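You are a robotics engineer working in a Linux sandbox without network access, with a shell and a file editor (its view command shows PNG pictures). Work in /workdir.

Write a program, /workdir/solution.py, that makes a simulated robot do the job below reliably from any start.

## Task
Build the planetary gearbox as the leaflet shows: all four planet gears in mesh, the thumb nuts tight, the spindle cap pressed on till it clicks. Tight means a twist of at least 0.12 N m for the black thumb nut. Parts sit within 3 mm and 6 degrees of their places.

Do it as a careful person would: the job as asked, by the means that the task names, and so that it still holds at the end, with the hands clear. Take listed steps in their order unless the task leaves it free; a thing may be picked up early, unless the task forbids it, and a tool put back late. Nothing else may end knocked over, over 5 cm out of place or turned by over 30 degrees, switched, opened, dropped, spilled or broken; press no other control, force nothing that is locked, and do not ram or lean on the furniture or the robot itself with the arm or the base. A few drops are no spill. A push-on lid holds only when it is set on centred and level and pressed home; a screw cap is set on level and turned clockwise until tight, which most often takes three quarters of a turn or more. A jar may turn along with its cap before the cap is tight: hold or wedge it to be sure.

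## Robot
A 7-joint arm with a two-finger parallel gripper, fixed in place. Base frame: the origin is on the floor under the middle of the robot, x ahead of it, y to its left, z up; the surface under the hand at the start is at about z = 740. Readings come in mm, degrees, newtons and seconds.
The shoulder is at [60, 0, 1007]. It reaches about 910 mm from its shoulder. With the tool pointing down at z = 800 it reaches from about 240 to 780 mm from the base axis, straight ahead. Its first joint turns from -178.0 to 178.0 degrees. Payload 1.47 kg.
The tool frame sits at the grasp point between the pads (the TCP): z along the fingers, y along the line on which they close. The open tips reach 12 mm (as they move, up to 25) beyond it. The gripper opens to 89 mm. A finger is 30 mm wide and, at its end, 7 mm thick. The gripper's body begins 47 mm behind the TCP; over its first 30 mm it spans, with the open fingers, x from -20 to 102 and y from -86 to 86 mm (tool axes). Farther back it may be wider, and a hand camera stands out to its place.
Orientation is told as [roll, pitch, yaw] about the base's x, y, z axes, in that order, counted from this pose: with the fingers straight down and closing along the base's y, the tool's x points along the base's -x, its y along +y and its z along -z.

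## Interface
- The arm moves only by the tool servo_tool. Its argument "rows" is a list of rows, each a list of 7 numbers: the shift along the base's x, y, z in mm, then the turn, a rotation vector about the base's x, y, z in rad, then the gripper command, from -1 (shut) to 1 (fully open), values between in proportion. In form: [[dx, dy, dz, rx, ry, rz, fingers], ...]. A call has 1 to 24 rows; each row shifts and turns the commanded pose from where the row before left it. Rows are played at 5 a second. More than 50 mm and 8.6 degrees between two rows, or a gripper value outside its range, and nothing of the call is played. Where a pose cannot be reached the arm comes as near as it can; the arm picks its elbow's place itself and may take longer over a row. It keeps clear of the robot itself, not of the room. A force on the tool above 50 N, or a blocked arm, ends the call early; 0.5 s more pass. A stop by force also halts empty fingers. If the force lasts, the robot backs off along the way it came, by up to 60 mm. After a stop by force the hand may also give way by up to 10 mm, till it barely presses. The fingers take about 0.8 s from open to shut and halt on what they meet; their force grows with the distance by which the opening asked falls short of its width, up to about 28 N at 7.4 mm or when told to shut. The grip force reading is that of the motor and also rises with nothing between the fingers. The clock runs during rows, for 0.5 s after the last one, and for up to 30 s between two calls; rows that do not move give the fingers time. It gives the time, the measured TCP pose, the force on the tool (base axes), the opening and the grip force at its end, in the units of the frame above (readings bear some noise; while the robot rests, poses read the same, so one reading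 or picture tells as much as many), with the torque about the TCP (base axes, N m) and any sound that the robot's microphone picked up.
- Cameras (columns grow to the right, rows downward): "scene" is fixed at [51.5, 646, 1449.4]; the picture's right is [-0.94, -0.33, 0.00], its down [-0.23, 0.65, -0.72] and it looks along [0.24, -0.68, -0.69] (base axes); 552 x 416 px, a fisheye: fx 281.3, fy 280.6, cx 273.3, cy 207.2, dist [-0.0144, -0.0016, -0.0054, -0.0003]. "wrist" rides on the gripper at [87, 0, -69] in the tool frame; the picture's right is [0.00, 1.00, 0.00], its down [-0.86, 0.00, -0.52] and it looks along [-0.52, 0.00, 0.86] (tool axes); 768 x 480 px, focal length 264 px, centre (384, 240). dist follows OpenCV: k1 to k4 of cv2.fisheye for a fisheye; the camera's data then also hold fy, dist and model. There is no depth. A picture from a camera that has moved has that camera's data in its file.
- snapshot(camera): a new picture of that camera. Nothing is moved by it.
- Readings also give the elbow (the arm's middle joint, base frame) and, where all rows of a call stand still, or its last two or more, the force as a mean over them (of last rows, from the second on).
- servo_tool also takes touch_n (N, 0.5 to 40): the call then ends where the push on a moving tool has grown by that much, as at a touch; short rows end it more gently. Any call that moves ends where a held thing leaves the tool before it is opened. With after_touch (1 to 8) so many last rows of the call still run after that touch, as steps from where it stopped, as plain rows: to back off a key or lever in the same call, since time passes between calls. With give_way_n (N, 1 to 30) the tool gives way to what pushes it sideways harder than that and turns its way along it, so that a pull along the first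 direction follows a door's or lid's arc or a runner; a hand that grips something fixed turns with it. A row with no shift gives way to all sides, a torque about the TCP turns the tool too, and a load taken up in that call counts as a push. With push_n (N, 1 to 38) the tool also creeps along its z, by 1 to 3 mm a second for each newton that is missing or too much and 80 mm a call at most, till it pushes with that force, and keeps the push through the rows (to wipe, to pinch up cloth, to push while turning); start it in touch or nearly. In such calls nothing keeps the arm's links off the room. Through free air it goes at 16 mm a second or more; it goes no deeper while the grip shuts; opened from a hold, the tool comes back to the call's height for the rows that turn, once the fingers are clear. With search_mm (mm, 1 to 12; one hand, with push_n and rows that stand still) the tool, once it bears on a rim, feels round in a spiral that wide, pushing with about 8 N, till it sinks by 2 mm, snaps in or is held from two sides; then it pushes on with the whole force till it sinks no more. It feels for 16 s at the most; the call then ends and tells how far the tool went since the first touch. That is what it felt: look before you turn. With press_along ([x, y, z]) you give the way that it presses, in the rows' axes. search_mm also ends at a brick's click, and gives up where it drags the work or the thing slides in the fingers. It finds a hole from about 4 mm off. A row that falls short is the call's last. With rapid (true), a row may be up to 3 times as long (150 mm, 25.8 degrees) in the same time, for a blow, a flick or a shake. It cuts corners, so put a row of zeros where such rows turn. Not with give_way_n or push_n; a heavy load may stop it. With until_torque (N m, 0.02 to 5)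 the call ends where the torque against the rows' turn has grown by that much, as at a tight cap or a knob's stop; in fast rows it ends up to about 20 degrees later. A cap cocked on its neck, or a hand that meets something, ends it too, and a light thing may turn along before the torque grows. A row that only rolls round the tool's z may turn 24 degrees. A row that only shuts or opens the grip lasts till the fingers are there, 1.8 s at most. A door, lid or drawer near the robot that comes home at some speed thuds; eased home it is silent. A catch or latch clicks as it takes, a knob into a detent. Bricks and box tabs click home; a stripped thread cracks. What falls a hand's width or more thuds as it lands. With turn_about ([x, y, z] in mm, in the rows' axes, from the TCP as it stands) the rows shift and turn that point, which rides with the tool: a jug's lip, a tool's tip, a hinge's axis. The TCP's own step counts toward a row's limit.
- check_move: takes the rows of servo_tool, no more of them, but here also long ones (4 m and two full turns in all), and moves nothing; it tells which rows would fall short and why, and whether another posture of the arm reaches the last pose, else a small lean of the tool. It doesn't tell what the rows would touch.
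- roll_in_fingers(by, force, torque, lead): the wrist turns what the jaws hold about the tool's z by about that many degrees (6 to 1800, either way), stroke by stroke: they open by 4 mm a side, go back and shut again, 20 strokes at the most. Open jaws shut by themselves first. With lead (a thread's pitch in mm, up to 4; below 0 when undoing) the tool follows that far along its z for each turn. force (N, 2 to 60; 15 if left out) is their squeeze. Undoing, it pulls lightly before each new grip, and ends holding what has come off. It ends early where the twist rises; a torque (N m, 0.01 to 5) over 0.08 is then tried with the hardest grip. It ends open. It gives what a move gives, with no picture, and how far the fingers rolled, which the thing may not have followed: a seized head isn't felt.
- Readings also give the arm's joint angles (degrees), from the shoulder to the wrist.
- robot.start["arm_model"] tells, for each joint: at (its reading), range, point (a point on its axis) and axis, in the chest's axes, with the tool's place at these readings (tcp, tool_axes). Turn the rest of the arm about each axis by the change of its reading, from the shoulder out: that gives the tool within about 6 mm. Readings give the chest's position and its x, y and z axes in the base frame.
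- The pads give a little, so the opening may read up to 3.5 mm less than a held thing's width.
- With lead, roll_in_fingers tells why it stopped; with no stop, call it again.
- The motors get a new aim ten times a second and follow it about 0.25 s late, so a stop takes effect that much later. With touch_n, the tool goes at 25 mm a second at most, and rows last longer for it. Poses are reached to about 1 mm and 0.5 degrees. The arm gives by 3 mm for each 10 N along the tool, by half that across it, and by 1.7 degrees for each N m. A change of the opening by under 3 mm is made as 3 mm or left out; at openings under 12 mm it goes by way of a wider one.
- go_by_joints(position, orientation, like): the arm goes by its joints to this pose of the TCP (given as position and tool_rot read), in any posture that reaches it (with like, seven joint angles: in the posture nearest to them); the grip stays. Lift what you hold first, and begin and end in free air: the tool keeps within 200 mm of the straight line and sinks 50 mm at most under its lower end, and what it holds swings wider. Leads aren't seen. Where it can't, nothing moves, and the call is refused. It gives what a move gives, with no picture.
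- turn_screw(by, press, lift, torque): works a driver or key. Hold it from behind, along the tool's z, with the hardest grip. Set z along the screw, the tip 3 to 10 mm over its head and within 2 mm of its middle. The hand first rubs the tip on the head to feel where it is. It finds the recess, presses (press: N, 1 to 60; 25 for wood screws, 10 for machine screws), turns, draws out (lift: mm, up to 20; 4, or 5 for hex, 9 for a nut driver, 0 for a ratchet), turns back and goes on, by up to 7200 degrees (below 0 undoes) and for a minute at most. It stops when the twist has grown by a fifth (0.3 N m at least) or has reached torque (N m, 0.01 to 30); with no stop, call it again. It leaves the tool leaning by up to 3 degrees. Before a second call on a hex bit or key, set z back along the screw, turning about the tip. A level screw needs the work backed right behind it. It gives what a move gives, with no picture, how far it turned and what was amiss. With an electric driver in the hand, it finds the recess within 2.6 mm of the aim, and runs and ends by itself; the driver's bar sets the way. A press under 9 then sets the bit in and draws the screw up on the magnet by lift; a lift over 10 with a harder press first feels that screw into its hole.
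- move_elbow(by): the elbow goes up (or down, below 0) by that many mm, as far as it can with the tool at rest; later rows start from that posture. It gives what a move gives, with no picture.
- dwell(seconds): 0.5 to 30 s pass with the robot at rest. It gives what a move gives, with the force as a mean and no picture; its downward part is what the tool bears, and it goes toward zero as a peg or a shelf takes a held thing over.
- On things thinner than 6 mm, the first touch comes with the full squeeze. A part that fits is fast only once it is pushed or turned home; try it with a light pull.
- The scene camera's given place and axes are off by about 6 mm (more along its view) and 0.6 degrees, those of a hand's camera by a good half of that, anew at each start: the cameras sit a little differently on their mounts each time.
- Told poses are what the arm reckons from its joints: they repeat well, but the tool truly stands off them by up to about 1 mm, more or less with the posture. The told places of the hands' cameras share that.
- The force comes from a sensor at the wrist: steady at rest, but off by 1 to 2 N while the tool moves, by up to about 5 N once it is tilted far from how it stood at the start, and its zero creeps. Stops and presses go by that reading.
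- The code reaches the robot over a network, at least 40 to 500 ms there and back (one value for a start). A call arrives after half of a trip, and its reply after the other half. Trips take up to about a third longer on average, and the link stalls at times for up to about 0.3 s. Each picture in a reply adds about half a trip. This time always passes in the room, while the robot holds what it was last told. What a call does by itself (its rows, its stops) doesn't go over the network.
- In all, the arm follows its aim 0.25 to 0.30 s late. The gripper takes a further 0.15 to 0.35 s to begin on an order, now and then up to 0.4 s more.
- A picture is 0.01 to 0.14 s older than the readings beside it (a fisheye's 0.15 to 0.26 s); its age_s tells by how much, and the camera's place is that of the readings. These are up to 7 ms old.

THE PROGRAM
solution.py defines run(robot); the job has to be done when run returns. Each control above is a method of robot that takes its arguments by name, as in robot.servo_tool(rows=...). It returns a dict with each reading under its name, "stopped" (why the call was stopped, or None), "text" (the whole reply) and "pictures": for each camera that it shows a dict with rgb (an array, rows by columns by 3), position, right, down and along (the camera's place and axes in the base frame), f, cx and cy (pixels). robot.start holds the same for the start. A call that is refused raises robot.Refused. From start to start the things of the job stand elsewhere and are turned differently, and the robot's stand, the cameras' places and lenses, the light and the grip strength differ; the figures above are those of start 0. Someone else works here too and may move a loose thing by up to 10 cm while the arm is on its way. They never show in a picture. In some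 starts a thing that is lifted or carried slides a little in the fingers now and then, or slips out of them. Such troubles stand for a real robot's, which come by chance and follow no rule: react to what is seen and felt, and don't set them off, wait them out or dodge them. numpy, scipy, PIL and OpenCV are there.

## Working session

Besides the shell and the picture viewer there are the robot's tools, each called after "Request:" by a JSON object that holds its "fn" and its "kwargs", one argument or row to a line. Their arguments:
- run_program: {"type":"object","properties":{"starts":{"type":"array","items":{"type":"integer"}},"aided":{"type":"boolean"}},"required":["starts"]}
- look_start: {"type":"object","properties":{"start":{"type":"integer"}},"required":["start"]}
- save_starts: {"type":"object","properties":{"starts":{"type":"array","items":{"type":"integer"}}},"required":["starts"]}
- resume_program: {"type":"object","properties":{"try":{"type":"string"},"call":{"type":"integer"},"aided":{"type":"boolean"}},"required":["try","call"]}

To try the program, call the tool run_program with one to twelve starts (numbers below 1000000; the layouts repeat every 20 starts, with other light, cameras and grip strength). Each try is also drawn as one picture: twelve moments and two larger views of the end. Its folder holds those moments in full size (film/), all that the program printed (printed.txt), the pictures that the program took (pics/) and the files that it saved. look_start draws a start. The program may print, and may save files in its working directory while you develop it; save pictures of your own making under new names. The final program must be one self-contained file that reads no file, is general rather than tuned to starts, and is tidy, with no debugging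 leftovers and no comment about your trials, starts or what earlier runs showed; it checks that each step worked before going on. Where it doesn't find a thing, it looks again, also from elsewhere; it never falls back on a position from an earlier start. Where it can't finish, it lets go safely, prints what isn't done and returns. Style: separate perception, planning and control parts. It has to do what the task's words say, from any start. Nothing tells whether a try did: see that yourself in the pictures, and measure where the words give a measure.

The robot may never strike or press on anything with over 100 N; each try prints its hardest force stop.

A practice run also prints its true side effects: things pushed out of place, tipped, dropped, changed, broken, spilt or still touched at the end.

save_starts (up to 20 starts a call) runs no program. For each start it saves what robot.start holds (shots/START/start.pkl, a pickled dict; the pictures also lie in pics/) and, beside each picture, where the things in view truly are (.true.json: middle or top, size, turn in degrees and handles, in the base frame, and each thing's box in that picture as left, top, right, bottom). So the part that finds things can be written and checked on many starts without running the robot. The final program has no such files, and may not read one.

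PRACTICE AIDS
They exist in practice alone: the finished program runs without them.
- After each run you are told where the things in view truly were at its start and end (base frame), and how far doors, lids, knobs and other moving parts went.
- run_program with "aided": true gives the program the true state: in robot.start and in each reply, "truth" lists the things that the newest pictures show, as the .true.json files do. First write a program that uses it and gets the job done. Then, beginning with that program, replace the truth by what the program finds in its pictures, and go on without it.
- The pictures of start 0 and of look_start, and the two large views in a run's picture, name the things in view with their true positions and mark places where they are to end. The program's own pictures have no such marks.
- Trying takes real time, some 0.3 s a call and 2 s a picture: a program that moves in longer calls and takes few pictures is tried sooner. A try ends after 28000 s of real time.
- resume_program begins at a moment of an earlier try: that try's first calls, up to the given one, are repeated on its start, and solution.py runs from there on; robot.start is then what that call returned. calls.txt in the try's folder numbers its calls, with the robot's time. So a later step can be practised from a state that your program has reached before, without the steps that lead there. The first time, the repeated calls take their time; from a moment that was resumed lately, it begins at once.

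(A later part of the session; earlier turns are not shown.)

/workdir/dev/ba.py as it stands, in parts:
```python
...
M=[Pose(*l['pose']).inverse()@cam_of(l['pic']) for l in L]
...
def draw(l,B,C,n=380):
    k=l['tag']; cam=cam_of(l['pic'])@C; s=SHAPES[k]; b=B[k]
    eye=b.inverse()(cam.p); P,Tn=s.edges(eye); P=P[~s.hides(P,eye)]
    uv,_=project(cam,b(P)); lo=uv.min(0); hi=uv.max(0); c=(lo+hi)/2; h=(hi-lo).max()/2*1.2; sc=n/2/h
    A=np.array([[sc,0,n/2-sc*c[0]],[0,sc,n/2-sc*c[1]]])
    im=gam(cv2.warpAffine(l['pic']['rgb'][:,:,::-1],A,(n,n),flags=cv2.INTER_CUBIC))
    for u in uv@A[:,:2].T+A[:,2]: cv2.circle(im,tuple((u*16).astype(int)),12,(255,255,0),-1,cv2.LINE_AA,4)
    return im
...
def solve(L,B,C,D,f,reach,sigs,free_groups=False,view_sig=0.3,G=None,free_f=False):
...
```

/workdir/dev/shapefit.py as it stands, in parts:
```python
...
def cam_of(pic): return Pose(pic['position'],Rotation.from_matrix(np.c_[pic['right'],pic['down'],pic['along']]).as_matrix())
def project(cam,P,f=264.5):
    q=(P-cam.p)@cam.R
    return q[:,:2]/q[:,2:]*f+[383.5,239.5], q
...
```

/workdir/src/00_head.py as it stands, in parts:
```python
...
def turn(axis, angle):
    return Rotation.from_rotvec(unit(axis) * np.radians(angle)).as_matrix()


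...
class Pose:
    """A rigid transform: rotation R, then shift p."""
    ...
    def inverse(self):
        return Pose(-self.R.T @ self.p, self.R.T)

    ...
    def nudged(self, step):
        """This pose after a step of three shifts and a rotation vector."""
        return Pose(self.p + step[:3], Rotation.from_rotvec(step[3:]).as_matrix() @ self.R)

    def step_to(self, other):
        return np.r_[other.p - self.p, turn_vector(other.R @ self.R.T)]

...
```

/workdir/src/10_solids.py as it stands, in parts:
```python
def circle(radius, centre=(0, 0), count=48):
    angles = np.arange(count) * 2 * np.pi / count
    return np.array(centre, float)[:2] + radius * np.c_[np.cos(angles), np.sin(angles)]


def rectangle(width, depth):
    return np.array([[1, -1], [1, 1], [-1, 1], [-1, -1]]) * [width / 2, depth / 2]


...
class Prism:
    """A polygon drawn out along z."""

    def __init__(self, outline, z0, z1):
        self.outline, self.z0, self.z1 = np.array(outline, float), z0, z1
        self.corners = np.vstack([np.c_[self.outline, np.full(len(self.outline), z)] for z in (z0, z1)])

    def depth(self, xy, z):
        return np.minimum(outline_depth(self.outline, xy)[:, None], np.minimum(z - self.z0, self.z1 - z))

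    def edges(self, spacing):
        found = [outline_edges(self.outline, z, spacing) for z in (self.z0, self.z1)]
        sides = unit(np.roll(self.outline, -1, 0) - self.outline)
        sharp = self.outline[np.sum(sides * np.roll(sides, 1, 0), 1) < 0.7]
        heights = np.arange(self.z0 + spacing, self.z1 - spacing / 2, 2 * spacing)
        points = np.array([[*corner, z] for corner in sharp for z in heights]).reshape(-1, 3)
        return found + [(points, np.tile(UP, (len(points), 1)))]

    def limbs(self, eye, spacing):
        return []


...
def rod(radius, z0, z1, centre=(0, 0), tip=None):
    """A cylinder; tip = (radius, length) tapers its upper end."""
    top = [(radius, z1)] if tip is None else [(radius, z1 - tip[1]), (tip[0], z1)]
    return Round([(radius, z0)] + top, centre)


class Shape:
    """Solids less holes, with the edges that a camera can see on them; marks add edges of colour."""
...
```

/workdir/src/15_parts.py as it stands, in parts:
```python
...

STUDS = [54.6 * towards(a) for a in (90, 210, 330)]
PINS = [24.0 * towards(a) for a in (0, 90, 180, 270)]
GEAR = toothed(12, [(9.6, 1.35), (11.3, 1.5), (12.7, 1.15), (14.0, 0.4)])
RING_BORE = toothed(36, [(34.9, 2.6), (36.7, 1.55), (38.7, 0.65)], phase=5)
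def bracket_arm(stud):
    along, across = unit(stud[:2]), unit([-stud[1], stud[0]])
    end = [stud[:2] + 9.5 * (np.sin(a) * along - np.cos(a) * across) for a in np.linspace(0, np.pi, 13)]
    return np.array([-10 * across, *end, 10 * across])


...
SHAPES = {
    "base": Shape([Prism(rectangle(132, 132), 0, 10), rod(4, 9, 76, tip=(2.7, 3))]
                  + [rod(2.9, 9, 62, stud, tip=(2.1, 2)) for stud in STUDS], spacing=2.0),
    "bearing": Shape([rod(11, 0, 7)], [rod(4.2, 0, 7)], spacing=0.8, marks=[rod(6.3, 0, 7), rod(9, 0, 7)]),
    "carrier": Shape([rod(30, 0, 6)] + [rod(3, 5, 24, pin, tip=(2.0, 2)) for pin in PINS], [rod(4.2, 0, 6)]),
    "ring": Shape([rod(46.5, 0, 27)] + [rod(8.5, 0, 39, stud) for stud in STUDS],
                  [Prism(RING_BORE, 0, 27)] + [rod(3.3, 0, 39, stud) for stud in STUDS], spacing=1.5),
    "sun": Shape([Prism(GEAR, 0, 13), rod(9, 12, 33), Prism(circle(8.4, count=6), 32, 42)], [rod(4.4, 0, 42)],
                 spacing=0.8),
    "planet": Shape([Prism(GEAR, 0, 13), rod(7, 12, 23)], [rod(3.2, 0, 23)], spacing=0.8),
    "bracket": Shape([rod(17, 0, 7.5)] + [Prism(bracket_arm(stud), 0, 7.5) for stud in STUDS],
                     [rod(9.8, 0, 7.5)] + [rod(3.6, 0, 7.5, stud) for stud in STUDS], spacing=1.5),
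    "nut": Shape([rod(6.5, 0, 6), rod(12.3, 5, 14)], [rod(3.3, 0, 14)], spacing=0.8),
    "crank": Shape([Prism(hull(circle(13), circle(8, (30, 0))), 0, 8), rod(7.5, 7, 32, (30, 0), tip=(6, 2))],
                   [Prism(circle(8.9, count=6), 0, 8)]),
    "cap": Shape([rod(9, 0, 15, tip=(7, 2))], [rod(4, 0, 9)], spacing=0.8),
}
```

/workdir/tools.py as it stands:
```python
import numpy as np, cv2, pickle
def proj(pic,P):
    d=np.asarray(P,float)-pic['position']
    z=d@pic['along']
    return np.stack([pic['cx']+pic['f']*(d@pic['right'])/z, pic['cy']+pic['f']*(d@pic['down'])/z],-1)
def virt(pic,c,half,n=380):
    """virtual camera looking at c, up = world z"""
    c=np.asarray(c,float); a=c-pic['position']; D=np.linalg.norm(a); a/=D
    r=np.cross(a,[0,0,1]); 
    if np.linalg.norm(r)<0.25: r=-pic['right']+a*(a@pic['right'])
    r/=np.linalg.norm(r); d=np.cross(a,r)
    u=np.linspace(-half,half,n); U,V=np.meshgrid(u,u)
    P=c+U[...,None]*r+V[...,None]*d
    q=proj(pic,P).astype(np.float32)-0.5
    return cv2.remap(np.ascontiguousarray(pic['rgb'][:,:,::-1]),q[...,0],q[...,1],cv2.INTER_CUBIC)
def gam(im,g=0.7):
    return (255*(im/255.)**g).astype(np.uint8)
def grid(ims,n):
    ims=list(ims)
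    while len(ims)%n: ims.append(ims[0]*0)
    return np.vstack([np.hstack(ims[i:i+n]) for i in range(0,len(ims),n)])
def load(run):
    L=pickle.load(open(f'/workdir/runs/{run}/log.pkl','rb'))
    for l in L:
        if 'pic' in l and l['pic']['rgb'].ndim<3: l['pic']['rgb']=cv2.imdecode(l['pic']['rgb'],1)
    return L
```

```bash
cd /workdir; cat > tmp/t.py <<'EOF'
import sys; sys.argv=['x']; __name__='m'
exec(open('/workdir/dev/ba.py').read())
L=load('005_start5'); tr=pickle.load(open('runs/005_start5/trace.pkl','rb'))
d=pickle.load(open('tmp/ba.pkl','rb')); C=Pose(*d['C']); B={'ring':Pose(*d['B']['ring'])}
D=np.zeros((len(L),6))
import io,contextlib
with contextlib.redirect_stdout(io.StringIO()):
  for reach,sigs in [(5,[3,2,1.5]),(4,[2,1.5,1]),(3,[1,.7,.6]),(3,[.6,.6])]:
    C,D,f,G,info=solve(L,B,C,D,264.5,reach,sigs,False,1.0 if reach<5 else 0.1)
cmds=[kw['rows'][0][:6] if n=='servo_tool' else [0]*6 for (n,kw,r),(n2,_,_) in zip(tr,tr[1:]) if n2=='snapshot']
t0=Pose(*L[1]['pose']); c0=cam_of(L[1]['pic']); M=t0.inverse()@c0; v0=c0.nudged(D[1])@M.inverse(); acc=np.zeros(6)
print('cmd sum | tool reading | from told camera | vision')
for i,l in enumerate(L):
    if i>1: acc+=cmds[i]
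    f=lambda s:np.r_[s[:3]-acc[:3],np.degrees(s[3:]-acc[3:])].round(2)
    print(np.r_[acc[:3],np.degrees(acc[3:])].round(1),'|',f(t0.step_to(Pose(*l['pose']))),'|',f(t0.step_to(cam_of(l['pic'])@M.inverse()))[:3],'|',f(v0.step_to(cam_of(l['pic']).nudged(D[i])@M.inverse())))
for n,kw,r in pickle.load(open('runs/005_start18/trace.pkl','rb'))[2:]:
    if n!='snapshot': print(n[:5],np.round(kw.get('rows',[[0]*7])[0],1)[[2,6]],r['time'],r['position'][2],r['ft_force'],r.get('mean force',''),r['grip_width'],r['grip_force'],r['stopped'] or '')
L=load('005_start18')
cv2.imwrite('tmp/a.png',grid([gam(L[i]['pic']['rgb'][:,:,::-1],.5) for i in (0,2,4,6)],2))
EOF
python3 tmp/t.py | cut -c1-170
```

```text
mount [ 87.06  -0.68 -69.21] [0.75 0.59 0.19] [-24.41 -24.35  87.6 ] [0.05 0.06 0.04]
cmd sum | tool reading | from told camera | vision
[0. 0. 0. 0. 0. 0.] | [ 0.   0.  -0.3  0.   0.   0. ] | [-0.   -0.01 -0.19] | [-0.01 -0.02 -0.27 -0.01  0.   -0.01]
[0. 0. 0. 0. 0. 0.] | [0. 0. 0. 0. 0. 0.] | [0. 0. 0.] | [0. 0. 0. 0. 0. 0.]
[0. 0. 0. 0. 0. 0.] | [0. 0. 0. 0. 0. 0.] | [-0.   0.   0.1] | [ 0.02 -0.    0.    0.01  0.01 -0.  ]
[0.3 0.  0.  0.  0.  0. ] | [-0.3  0.   0.   0.   0.   0. ] | [-0.31  0.01  0.1 ] | [-0.26 -0.    0.01  0.01  0.02 -0.01]
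[0.6 0.  0.  0.  0.  0. ] | [-0.6  0.   0.   0.   0.   0. ] | [-0.61  0.01  0.1 ] | [-0.59  0.    0.    0.01  0.   -0.  ]
[0.9 0.  0.  0.  0.  0. ] | [-0.3 -0.6 -0.2  0.   0.   0. ] | [-0.2  -0.69 -0.01] | [ 0.07 -0.68  0.01  0.02  0.04 -0.03]
[1.9 0.  0.  0.  0.  0. ] | [-0.5  0.  -0.1  0.   0.   0. ] | [-0.18  0.08  0.02] | [-0.34  0.15 -0.02  0.    0.01 -0.02]
[1.6 0.  0.  0.  0.  0. ] | [-0.2  0.1  0.   0.   0.   0. ] | [0.03 0.09 0.1 ] | [-0.11  0.16  0.03  0.01  0.03 -0.01]
[1.3 0.  0.  0.  0.  0. ] | [0.1 0.1 0.  0.  0.  0. ] | [0.33 0.08 0.11] | [ 0.19  0.15  0.02  0.01  0.02 -0.01]
[0.3 0.  0.  0.  0.  0. ] | [-0.5 -0.1  0.2  0.   0.   0. ] | [-0.35 -0.12  0.2 ] | [-0.37  0.04  0.07  0.01 -0.01  0.02]
[0.3 0.5 0.  0.  0.  0. ] | [-0.3 -0.7  0.   0.   0.   0. ] | [-0.18 -0.72  0.21] | [-0.27 -0.5   0.03  0.02 -0.01  0.01]
[0.3 0.  0.  0.  0.  0. ] | [-0.3 -0.2  0.   0.   0.   0. ] | [-0.17 -0.22  0.21] | [-0.27  0.    0.03  0.01 -0.02  0.01]
[  0.3   0.  -10.    0.    0.    0. ] | [-0.2 -0.6 -0.1  0.   0.   0. ] | [-0.2  -0.63 -0.17] | [-0.2  -0.58 -0.34  0.01  0.02 -0.02]
[0.3 0.  0.  0.  0.  0. ] | [ 0.1  -0.3  -0.5   0.09 -0.03  0.  ] | [ 0.53 -0.27 -0.45] | [ 0.29 -0.15 -0.52  0.03 -0.02  0.01]
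[20.3  0.   0.   0.   0.   0. ] | [-1.3  -0.5  -0.5   0.03  0.09  0.1 ] | [-0.32 -0.51 -0.58] | [-0.44 -0.44 -0.5   0.05  0.05  0.01]
[0.3 0.  0.  0.  0.  0. ] | [ 0.1  -0.6  -0.5   0.09 -0.03  0.  ] | [-0.33 -0.03 -0.48] | [-0.29 -0.13 -0.44  0.06  0.    0.16]
[ 0.3 20.   0.   0.   0.   0. ] | [-0.4  0.1 -0.5  0.   0.   0.2] | [-0.53 -0.33 -0.67] | [-0.57  0.1  -0.65  0.03 -0.    0.19]
[0.3 0.  0.  0.  0.  0. ] | [-0.3  -0.1  -0.3   0.13  0.06  0.2 ] | [-0.15 -0.19 -0.21] | [-0.4  -0.21 -0.45  0.1   0.01  0.19]
[ 0.3  0.  40.   0.   0.   0. ] | [-0.7  -0.8  -1.    0.03  0.09  0.1 ] | [-0.7  -0.47 -0.52] | [-0.54 -0.01 -0.07  0.09  0.03  0.17]
[0.3 0.  0.  0.  0.  0. ] | [-0.6 -0.1  0.   0.   0.   0.2] | [-0.25 -0.07 -0.23] | [-0.49 -0.   -0.2   0.02  0.02  0.19]
[0.3 0.  0.  0.  0.  0.3] | [-0.5   0.    0.1   0.09 -0.03  0.4 ] | [-0.5  -0.    0.07] | [-0.4   0.05 -0.03  0.07  0.04  0.35]
[0.3 0.  0.  0.  0.  0.6] | [-0.5   0.    0.1   0.13  0.06  0.1 ] | [-0.5  -0.01 -0.02] | [-0.41  0.06 -0.07  0.04  0.06  0.05]
[0.3 0.  0.  0.  0.  0. ] | [-0.5   0.    0.1   0.13  0.06  0.2 ] | [-0.38 -0.05 -0.04] | [-0.45  0.08 -0.07  0.06 -0.    0.19]
[0.3 0.  0.  0.5 0.  0. ] | [-0.4  -0.3   0.    0.3   0.13  0.1 ] | [-0.19 -0.19 -0.27] | [-0.38 -0.38 -0.1   0.25  0.12  0.15]
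[0.3 0.  0.  0.  0.  0. ] | [-0.4   0.1   0.2   0.09 -0.03  0.2 ] | [-0.46 -0.04 -0.16] | [-0.34  0.12 -0.02  0.07  0.    0.17]
[0.3 0.  0.  0.  0.  8. ] | [-0.4   0.    0.1   0.1  -0.03  0.4 ] | [-0.55 -0.14 -0.07] | [-0.52 -0.26  0.01  0.09 -0.02  0.33]
[0.3 0.  0.  0.  0.  0. ] | [-0.4  -0.1   0.1   0.13  0.06  0.3 ] | [-0.18 -0.16 -0.04] | [-0.34  0.01 -0.05  0.07  0.02  0.35]
servo [0. 1.] 7.4 800.0 [-0.1, 0.0, -0.1] [-0.03, -0.08, -0.07] 88.9 0.0 
servo [0.  0.5] 10.2 800.0 [0.0, -0.1, 0.0] [-0.02, -0.07, -0.09] 67.0 0.2 
servo [0. 0.] 13.0 800.0 [-0.1, 0.0, -0.2] [-0.01, -0.06, -0.11] 44.6 0.0 
servo [ 0.  -0.3] 15.7 800.0 [0.0, 0.0, -0.2] [0.0, -0.08, -0.1] 31.0 0.0 
servo [ 0.  -0.6] 18.4 800.0 [0.1, -0.1, 0.0] [0.02, -0.05, -0.09] 18.0 0.1 
servo [ 0.  -0.8] 21.1 800.0 [0.1, -0.1, -0.1] [0.0, -0.05, -0.1] 7.9 0.0 
servo [ 0. -1.] 23.6 800.0 [0.0, -0.2, -0.1] [-0.01, -0.03, -0.07] 0.0 22.8 
servo [4.3 1. ] 26.6 830.1 [0.1, 0.2, 0.0]  88.9 0.0 
servo [-20.1   1. ] 28.1 789.3 [-0.1, -0.1, 0.1]  88.9 0.0 
servo [0. 1.] 29.8 789.4 [-0.1, 0.0, 0.0] [-0.13, 0.04, 0.04] 88.9 0.1 
servo [-5.  1.] 32.5 752.3 [0.2, 0.0, 1.0]  88.9 0.0 stopped in row 9: the force on the tool changed by as much as was asked; the commanded pose now lies on the row's lin
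dwell [0 0] 33.8 752.3 [0.3, 0.2, 0.8] [0.34, 0.2, 0.8] 88.9 0.2 
servo [0.7 1. ] 35.2 752.4 [0.0, 0.1, 0.2] [0.02, 0.19, 0.29] 88.9 0.3 
servo [0.7 1. ] 36.6 753.2 [0.0, 0.1, -0.1] [-0.11, 0.15, -0.05] 88.9 0.0 
servo [20.  1.] 37.8 773.5 [0.1, 0.0, -0.1]  88.9 0.0 
servo [0.  0.5] 40.0 773.7 [0.1, 0.0, -0.2] [-0.03, 0.06, -0.19] 67.0 0.1 
servo [-5.   0.5] 41.8 759.5 [0.2, -0.2, 1.4]  67.0 0.0 stopped in row 5: the force on the tool changed by as much as was asked; the commanded pose now lies on the row's 
dwell [0 0] 43.1 759.5 [0.5, 0.2, 1.1] [0.48, 0.07, 0.96] 67.0 0.0 
servo [0.7 0.5] 44.7 760.3 [0.0, 0.1, 0.0] [-0.05, 0.1, -0.04] 67.0 0.1 
servo [0.7 0.5] 46.2 760.3 [-0.1, 0.2, 0.0] [-0.01, 0.12, -0.08] 67.0 0.1 
servo [20.   0.5] 47.3 780.7 [0.0, 0.1, -0.3]  67.0 0.0 
servo [0. 0.] 49.3 780.6 [0.1, 0.1, -0.2] [0.05, 0.03, -0.16] 44.6 0.0 
servo [-5.  0.] 51.3 763.5 [-0.1, -0.1, 1.1]  44.6 0.7 stopped in row 5: the force on the tool changed by as much as was asked; the commanded pose now lies on the row's l
dwell [0 0] 52.6 763.5 [-0.1, 0.0, 0.7] [-0.05, -0.02, 0.73] 44.6 0.2 
servo [0.7 0. ] 54.1 764.2 [0.0, 0.2, 0.0] [-0.1, 0.13, 0.11] 44.6 0.0 
servo [0.7 0. ] 55.5 764.2 [0.0, 0.2, 0.0] [-0.03, 0.15, -0.02] 44.6 0.0 
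servo [20.  0.] 56.6 785.0 [0.3, 0.4, 0.0]  44.6 0.0 
servo [ 0.  -0.5] 58.9 785.0 [0.0, 0.1, -0.1] [0.03, 0.17, -0.08] 21.6 0.1 
servo [-5.  -0.5] 60.9 764.8 [-0.6, -0.2, 1.3]  21.6 0.1 stopped in row 6: the force on the tool changed by as much as was asked; the commanded pose now lies on the row's
dwell [0 0] 62.3 764.9 [-0.4, 0.0, 0.5] [-0.25, -0.01, 0.43] 21.6 0.1 
servo [ 0.7 -0.5] 63.8 764.8 [-0.2, 0.2, 0.4] [-0.24, 0.07, 0.33] 21.6 0.0 
servo [ 0.7 -0.5] 65.2 766.2 [0.1, 0.1, 0.0] [-0.02, 0.07, 0.05] 21.6 0.0 
servo [20.  -0.5] 66.2 785.8 [0.3, 0.1, -0.3]  21.6 0.2 
servo [ 0. -1.] 68.5 786.7 [0.0, 0.1, -0.1] [-0.01, 0.02, -0.12] 0.0 22.7 
servo [-5. -1.] 70.6 764.0 [-0.3, 0.0, 0.8]  0.0 22.6 stopped in row 6: the force on the tool changed by as much as was asked; the commanded pose now lies on the row's li
dwell [0 0] 72.0 764.0 [-0.4, 0.2, 0.4] [-0.35, 0.07, 0.45] 0.0 22.6 
servo [ 0.7 -1. ] 73.4 764.0 [-0.4, 0.1, 0.4] [-0.29, 0.12, 0.37] 0.0 22.1 
servo [ 0.7 -1. ] 74.9 765.6 [-0.1, 0.2, -0.1] [-0.07, 0.21, 0.03] 0.0 22.7 
servo [20. -1.] 76.0 785.5 [-0.1, 0.4, 0.2]  0.0 22.9 
```

View /workdir/tmp/a.png

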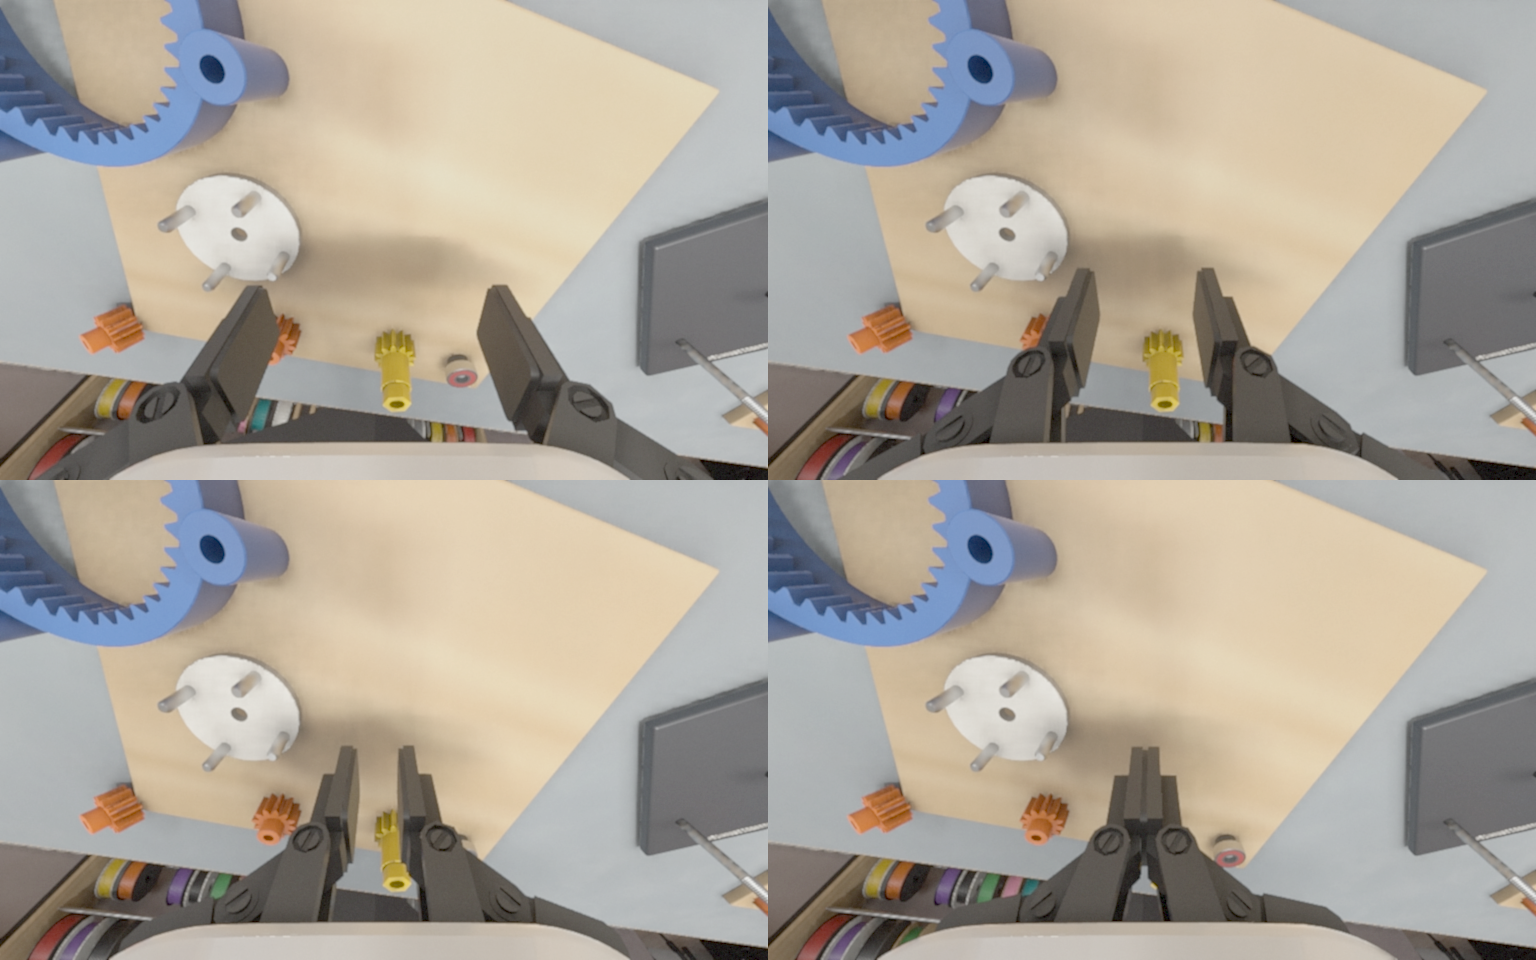

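```bash
cd /workdir
cat > tmp/t.py <<'EOF'
import sys; __name__='m'
exec(open('/workdir/dev/ba.py').read())
L=load('005_start4')
T={'base':([483,216,740],-63),'bearing':([333,279,756],0),'carrier':([398,327,749],57),'ring':([294,512,749],135),'sun':([262,322,749],-29),'planet':([245,372,749],-47),
       'crank':([674,167,749],-77),'nut':([626,81,749],0),'cap':([687,-50,749],0)}
B={}
for k,(p,y) in T.items():
    s=SHAPES[k]; c=(s.low+s.high)/2*[1,1,0]; R=turn(UP,y); B[k]=Pose(np.array(p)-R@c,R)
C=Pose(); D=np.zeros((len(L),6)); f=264.5; G={}
for reach,sigs in [(10,[6,5,4,3]),(8,[4,3,2]),(5,[3,2,1.5]),(4,[2,1.5,1]),(3,[1,.7,.6])]:
    C,D,f,G,info=solve(L,B,C,D,f,reach,sigs,False,0.1)
ims=[]
for vi,l in enumerate(L):
    cam=cam_of(l['pic']); ims.append(draw(l,B,cam.inverse()@cam.nudged(D[vi])@C,310))
cv2.imwrite('/workdir/tmp/a.png',grid(ims[:15],5))
for reach,sigs in [(4,[1.5,1,1]),(3,[1,.8,.7]),(3,[.8,.7,.6])]:
    C,D,f,G,info=solve(L,B,C,D,f,reach,sigs,True,0.1,G)
last=None
for key in sorted(G):
    if info.get(key,(0,0))[1]>10:
        if key[0]!=last: print('\n'+key[0],end=': '); last=key[0]
        print(f"{key[1]}{key[2]} r{G[key][0]:+.2f}"+(f" z{G[key][1]:+.2f}" if info[key][0][1]<0.4 else '')+(f" c{G[key][2]:+.2f}" if info[key][0][2]<0.4 else ''),end='; ')
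print(C.p)
EOF
python3 tmp/t.py | tail -10
```

```text
base: 0e0 r-0.32 z+0.70; 0e1 r-0.38 z-0.96; 1e2 r+0.22 z-0.51; 1limb r+0.04; 2e1 r+0.26 z+0.08 c+0.28; 2e2 r-0.06 z+0.78 c+0.25; 2limb r-0.15; 3e2 r-0.12 z-0.21 c-0.09; 3limb r-0.03 c-0.04; 4e2 r-0.06 z+0.03 c-0.06; 4limb r-0.05 c+0.22; 
bearing: 0e0 r+0.02 z+0.48; 0e1 r-0.27 z-0.15; 0limb r-0.44; 1e0 r+0.23 z-0.05; 1e1 r-0.15 z+0.18; 2e1 r-0.04 z+0.24; 3e1 r-0.05 z+0.23; 
cap: 0e0 r-0.10 z+0.56; 0e1 r-0.03 z+0.07; 0e2 r+0.12 z+0.38; 0limb r-0.09; 
carrier: 0e0 r-0.28 z+0.34; 0e1 r-0.05 z+0.04; 0limb r-0.22; 1e1 r+0.20 z-0.21 c+0.05; 1e2 r-0.17 z+0.23 c+0.05; 1limb r-0.05 c+0.02; 2e1 r+0.17 z-0.54 c+0.01; 2e2 r-0.10 z+0.15 c+0.12; 2limb r-0.03 c+0.01; 3e1 r+0.10 c+0.05; 3e2 r-0.27 z+0.06 c+0.22; 3limb r-0.03 c-0.24; 4e1 r+0.21 z+0.01 c+0.02; 4e2 r+0.22 z+0.24 c-0.44; 4limb r-0.04 c+0.01; 5e1 r-0.09 z+0.35; 
crank: 0e0 r-0.12 z+0.38; 0e1 r-0.04 z+0.17; 1e1 r+0.07 z-0.15 c+0.01; 1e2 r+0.24 z+0.24 c-0.17; 1limb r-0.17 c+0.15; 2e0 r+0.08 z+0.49; 2e1 r-0.04 z+0.26; 
nut: 1e0 r-0.17 z+0.68; 1e1 r-0.21 z+0.13; 1limb r-0.10; 2e1 r-0.04 z+0.36; 
planet: 0e0 r-0.09 z-0.81; 0e1 r+0.12 z+0.19; 0e2 r-0.13; 1e1 r-0.05 z-0.91; 1limb r-0.18; 2e1 r-0.08 z-0.52; 
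ring: 0e0 r-0.18 z+0.03; 0e1 r-0.29 z-0.28; 0limb r-0.04; 1e1 r-0.13 z-0.85 c+0.26; 1limb r-0.07 c-0.10; 2e0 r+0.02 z+0.07 c-0.29; 2e1 r-0.01 z-0.62 c-0.20; 2limb r-0.03 c-0.19; 3e0 r+0.05 z+0.00 c-0.32; 3e1 r-0.15 z-0.41 c-0.07; 3limb r+0.05 c-0.36; 4e0 r+0.66 z-0.67; 4e1 r+0.05 z-0.19; 4e2 r-0.09; 5e1 r-0.14 z-0.24 c-0.19; 6e1 r-0.04 z-0.16 c-0.21; 7e1 r-0.02 z-0.22 c-0.18; 
sun: 0e0 r-0.16 z-0.21; 0e1 r+0.10 z+0.90; 0e2 r-0.26; 1e1 r-0.28 z+0.76; 1limb r-0.19; 2e1 r-0.09 z-0.17; 2e2 r-0.25; 3e1 r-0.01 z-0.14; [-0.29  0.03  0.44]
```

View /workdir/tmp/a.png

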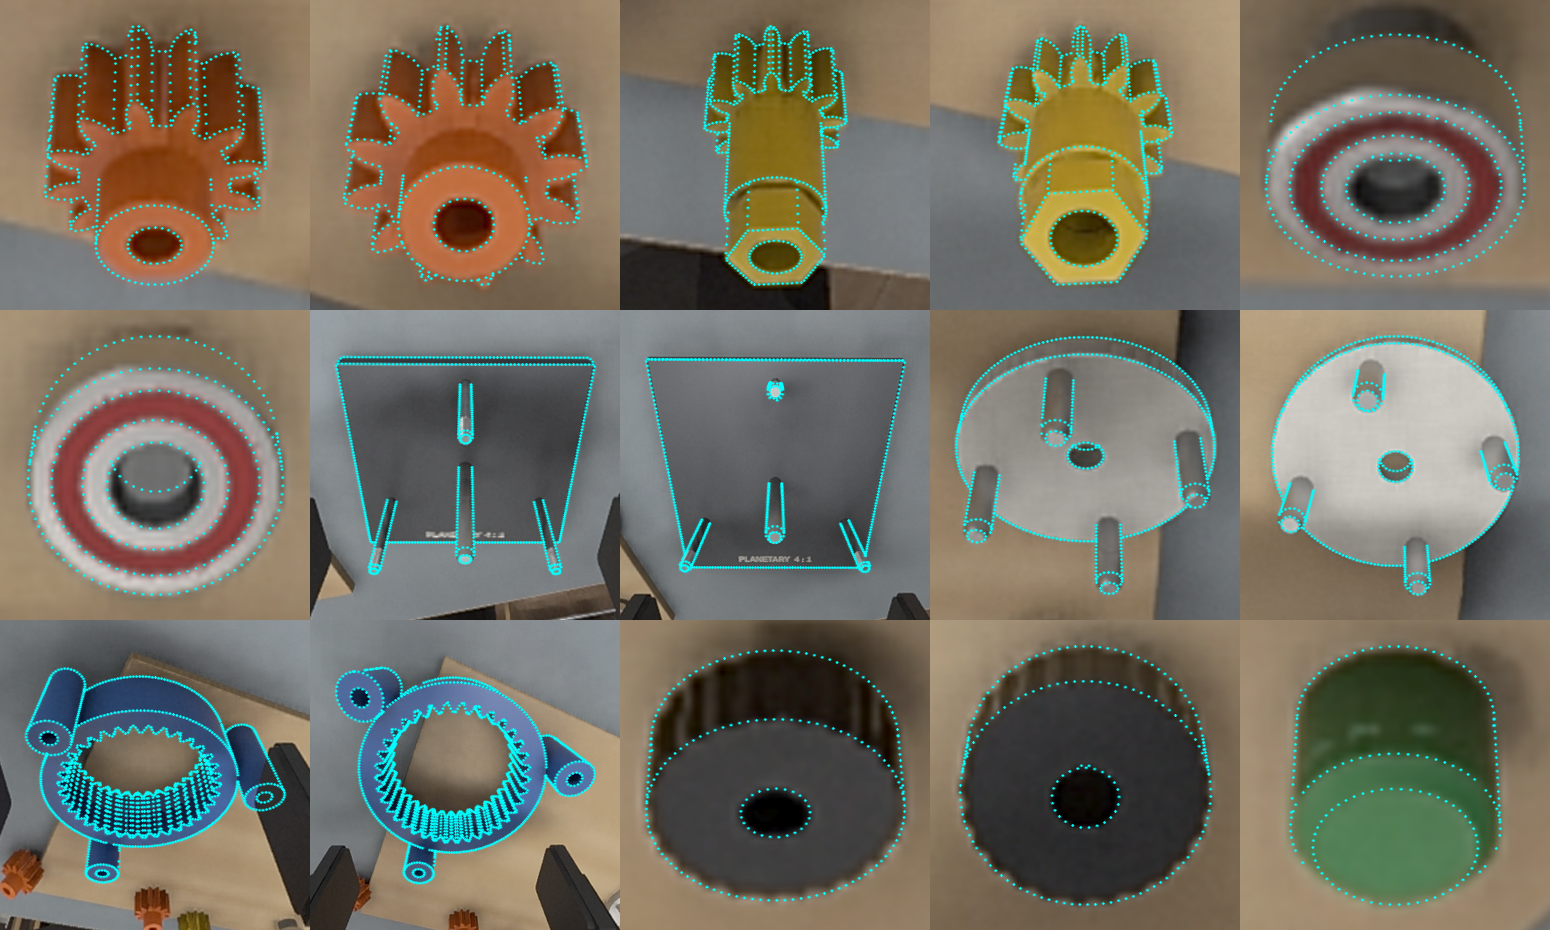

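```bash
cd /workdir; cat > tmp/t.py <<'EOF'
exec(open('/workdir/dev/shapefit.py').read())
L=load('005_start18')
M=Pose([87,0,-69.2],Rotation.from_rotvec(np.radians([-24.41,-24.38,87.6])).as_matrix())
ims=[]
for i in (0,4):
    n=5; Y,Z=np.meshgrid(np.arange(-85,85,1/n),np.arange(-60,35,1/n))
    uv=project(M,np.c_[np.full(Y.size,15.),Y.ravel(),Z.ravel()])[0].astype(np.float32).reshape(*Y.shape,2)
    im=gam(cv2.remap(np.ascontiguousarray(L[i]['pic']['rgb'][:,:,::-1]),uv[...,0],uv[...,1],cv2.INTER_CUBIC),.45)
    for y in range(-80,81,10):
        for z in range(-50,31,10): cv2.circle(im,((y+85)*n,(z+60)*n),2,(0,0,255) if y==0 or z==0 else (0,255,255),-1)
    ims.append(im)
s=cv2.imread('runs/002_start15/film/'+sorted(__import__('os').listdir('runs/002_start15/film'))[0]); 
d=pickle.load(open('shots/5/start.pkl','rb'))['pictures']['scene']['rgb'][0:190,300:450,::-1]; e=pickle.load(open('shots/3/start.pkl','rb'))['pictures']['scene']['rgb'][60:185,140:245,::-1]
f=pickle.load(open('shots/6/start.pkl','rb'))['pictures']['scene']['rgb'][170:350,120:300,::-1]
row=np.hstack([cv2.resize(gam(x,.6),(int(x.shape[1]*475/x.shape[0]),475),interpolation=cv2.INTER_CUBIC) for x in (d,e,f)])
top=np.hstack(ims); row=np.pad(row,((0,0),(0,top.shape[1]-row.shape[1]),(0,0)))
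cv2.imwrite('tmp/a.png',np.vstack([top,row]))
EOF
python3 tmp/t.py
```

```text
(no output)
```

View /workdir/tmp/a.png

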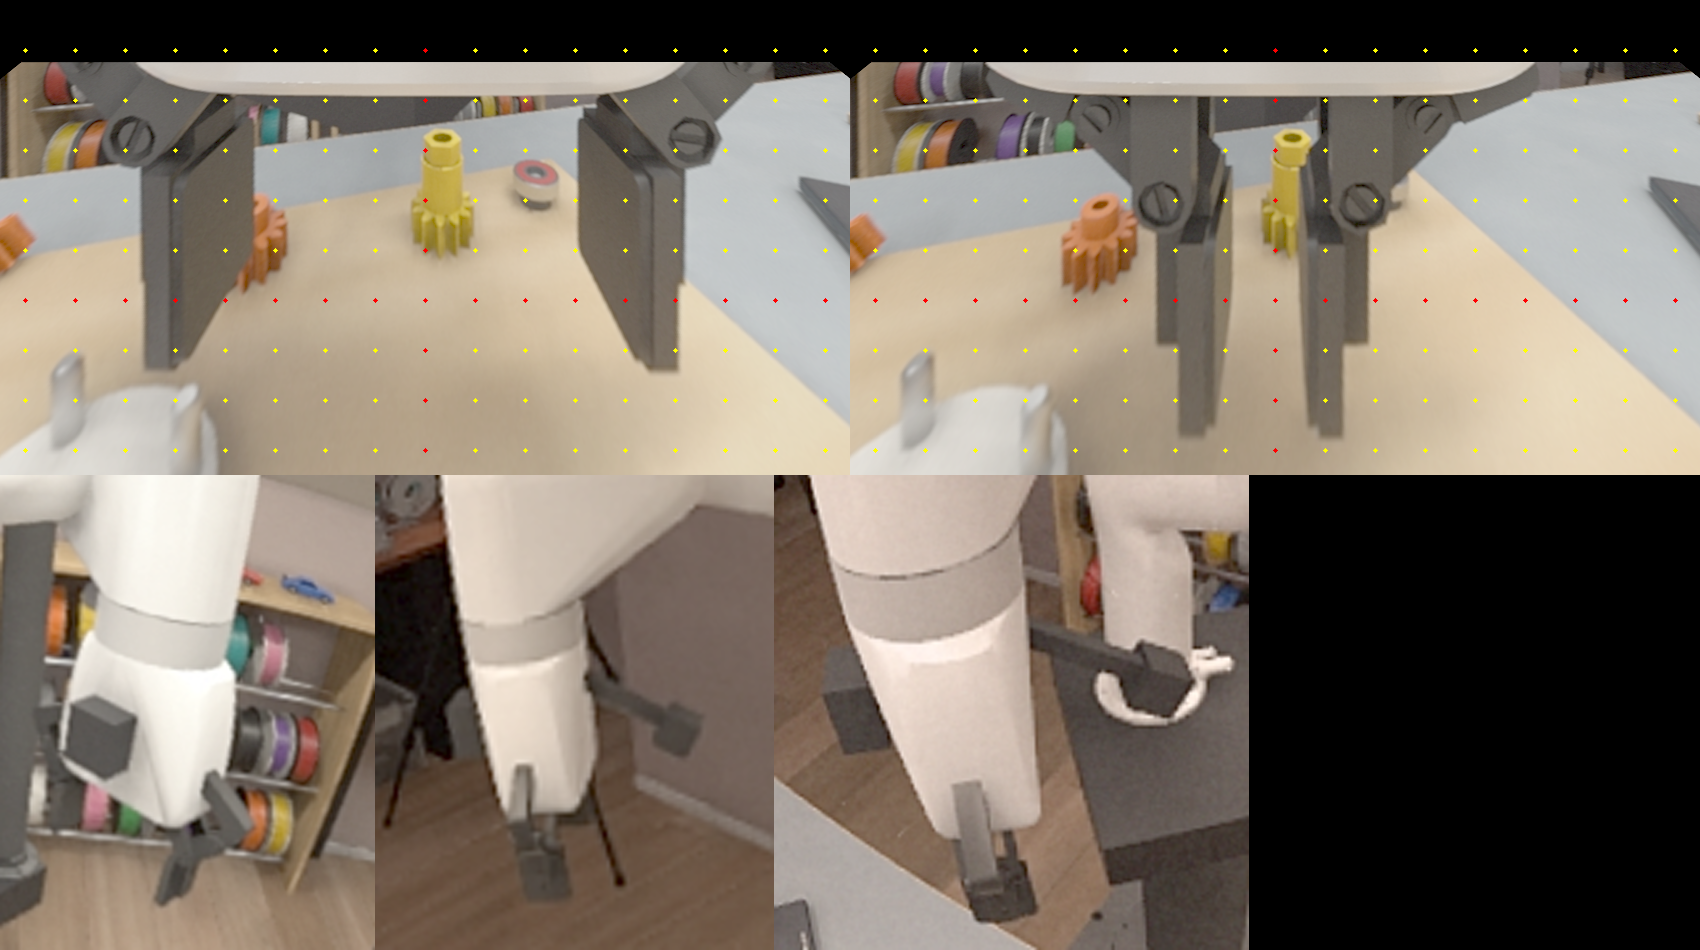

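```bash
cd /workdir; python3 - <<'EOF'
p='src/15_parts.py'; s=open(p).read()
s=s.replace("Prism(rectangle(132, 132), 0, 10), rod(4, 9, 76, tip=(2.7, 3))","Prism(rectangle(132, 132), 0, 9), rod(4, 8, 76, tip=(2.8, 2.5))").replace("rod(2.9, 9, 62, stud, tip=(2.1, 2))","rod(2.9, 8, 62.4, stud, tip=(2.05, 2))")
s=s.replace("54.6 * towards","54.5 * towards")
s=s.replace('Shape([rod(11, 0, 7)], [rod(4.2, 0, 7)]','Shape([rod(10.8, 0, 7)], [rod(4.1, 0, 7)]')
s=s.replace("rod(3, 5, 24, pin, tip=(2.0, 2))","rod(3, 5, 24.2, pin, tip=(1.9, 2.2))")
s=s.replace("rod(46.5, 0, 27)] + [rod(8.5, 0, 39","rod(46.5, 0, 26.8)] + [rod(8.5, 0, 38.6").replace("[Prism(RING_BORE, 0, 27)] + [rod(3.3, 0, 39","[Prism(RING_BORE, 0, 26.8, ribbed=False)] + [rod(3.3, 0, 38.6")
s=s.replace("Prism(GEAR, 0, 13), rod(9, 12, 33), Prism(circle(8.4, count=6), 32, 42)","Prism(GEAR, 0, 14), rod(9, 13, 33.8), Prism(circle(8.35, count=6), 33, 42)")
s=s.replace("Prism(GEAR, 0, 13), rod(7, 12, 23)], [rod(3.2, 0, 23)]","Prism(GEAR, 0, 13.7), rod(6.9, 13, 22.7)], [rod(3.2, 0, 22.7)]")
s=s.replace("stud[:2] + 9.5 *","stud[:2] + 9.6 *").replace("[-10 * across, *end, 10 * across]","[-9.6 * across, *end, 9.6 * across]").replace("rod(9.8, 0, 7.5)","rod(9.7, 0, 7.5)")
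s=s.replace("rod(6.5, 0, 6), rod(12.3, 5, 14)], [rod(3.3, 0, 14)]","rod(6.5, 0, 6), rod(12.15, 5.5, 14)], [rod(3.35, 0, 14)]")
s=s.replace("rod(9, 0, 15, tip=(7, 2))","rod(8.95, 0, 15, tip=(7.1, 2.3))")
open(p,'w').write(s)
p='src/10_solids.py'; s=open(p).read()
s=s.replace('''    """A polygon drawn out along z."""

    def __init__(self, outline, z0, z1):
        self.outline, self.z0, self.z1 = np.array(outline, float), z0, z1
''','''    """A polygon drawn out along z; only a ribbed one shows more than its upper rim clearly."""

    def __init__(self, outline, z0, z1, ribbed=True):
        self.outline, self.z0, self.z1, self.ribbed = np.array(outline, float), z0, z1, ribbed
''').replace('''for z in (self.z0, self.z1)]
        sides''','''for z in (self.z0, self.z1)]
        if not self.ribbed:
            return found[1:]
        sides''')
open(p,'w').write(s)
EOF
cat > tmp/t.py <<'EOF'
exec(open('/workdir/dev/shapefit.py').read())
import json
N={'planet gear':'planet','sun gear':'sun','spindle cap':'cap','black thumb nut':'nut','gearbox crank':'crank','ring gear':'ring','planet carrier':'carrier','top bracket':'bracket','gearbox base':'base'}
rows=[]; tiles=[]
for s in range(20):
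    d=pickle.load(open(f'shots/{s}/start.pkl','rb')); pic=d['pictures']['wrist']; cam=cam_of(pic)
    th=json.load(open(f'shots/{s}/pics/000_wrist.true.json'))['things']
    img=cv2.GaussianBlur(pic['rgb'].astype(np.float32),(0,0),1)
    tiles.append(cv2.resize(pic['rgb'][:320,:,::-1],(384,160),interpolation=cv2.INTER_AREA))
    def col(P):
        uv=project(cam,np.atleast_2d(P))[0].round().astype(int); uv=uv[(uv[:,0]>0)&(uv[:,0]<767)&(uv[:,1]>0)&(uv[:,1]<280)]
        return np.median(img[uv[:,1],uv[:,0]],0) if len(uv) else None
    out={}
    for t in th:
        k=N.get(t['name']); c=np.array(t['centre']); R=turn(UP,t['yaw'])
        if k is None: continue
        sh=SHAPES[k]; o=c-R@((sh.low+sh.high)/2); r={'planet':8,'sun':8,'cap':4,'nut':8,'crank':10,'ring':42,'carrier':15,'bracket':13,'base':35}[k]
        z={'ring':27,'carrier':6,'base':9,'crank':8}.get(k,min(sh.height,12))
        v=col(o+np.c_[circle(r),np.full(48,z)])
        if v is not None: out[k]=v
        if k=='bracket': out['board']=col(o*[1,1,0]+np.c_[circle(45),np.full(48,749)])
        if k=='base': out['table']=col(o*[1,1,0]+np.c_[circle(100),np.full(48,740)])
    rows.append(out)
for k in ['board','table','planet','sun','cap','crank','ring','nut','base','bracket','carrier']:
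    v=np.array([r[k] for r in rows if r.get(k) is not None]); l=np.log(v+3)
    a=l[:,0]-l[:,1]; b=l[:,2]-l[:,1]
    print(f"{k:8s} n={len(v)} G {v[:,1].min():.0f}-{np.median(v[:,1]):.0f}-{v[:,1].max():.0f}  logR/G {a.min():.2f} {np.median(a):.2f} {a.max():.2f}  logB/G {b.min():.2f} {np.median(b):.2f} {b.max():.2f}")
cv2.imwrite('tmp/a.png',grid(tiles,4))
EOF
python3 tmp/t.py
```

```text
board    n=7 G 120-146-163  logR/G 0.02 0.22 0.24  logB/G -0.35 -0.29 -0.24
table    n=18 G 109-146-173  logR/G -0.06 -0.02 0.02  logB/G -0.05 0.00 0.05
planet   n=20 G 55-82-119  logR/G 0.49 0.73 0.90  logB/G -1.04 -0.54 -0.35
sun      n=14 G 70-94-123  logR/G 0.23 0.28 0.36  logB/G -1.61 -1.26 -0.69
cap      n=7 G 74-116-160  logR/G -0.58 -0.51 -0.00  logB/G -0.67 -0.55 -0.41
crank    n=10 G 45-79-117  logR/G 0.20 0.68 0.99  logB/G -0.29 -0.18 -0.04
ring     n=10 G 49-96-140  logR/G -0.34 -0.29 -0.08  logB/G 0.36 0.45 0.53
nut      n=12 G 16-32-102  logR/G 0.06 0.11 0.23  logB/G -0.29 -0.04 -0.01
base     n=16 G 59-91-107  logR/G -0.02 0.01 0.06  logB/G -0.03 0.01 0.07
bracket  n=5 G 99-116-145  logR/G 0.01 0.09 0.11  logB/G -0.15 -0.04 0.02
carrier  n=16 G 194-225-255  logR/G -0.00 0.03 0.09  logB/G -0.11 -0.05 0.03
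```

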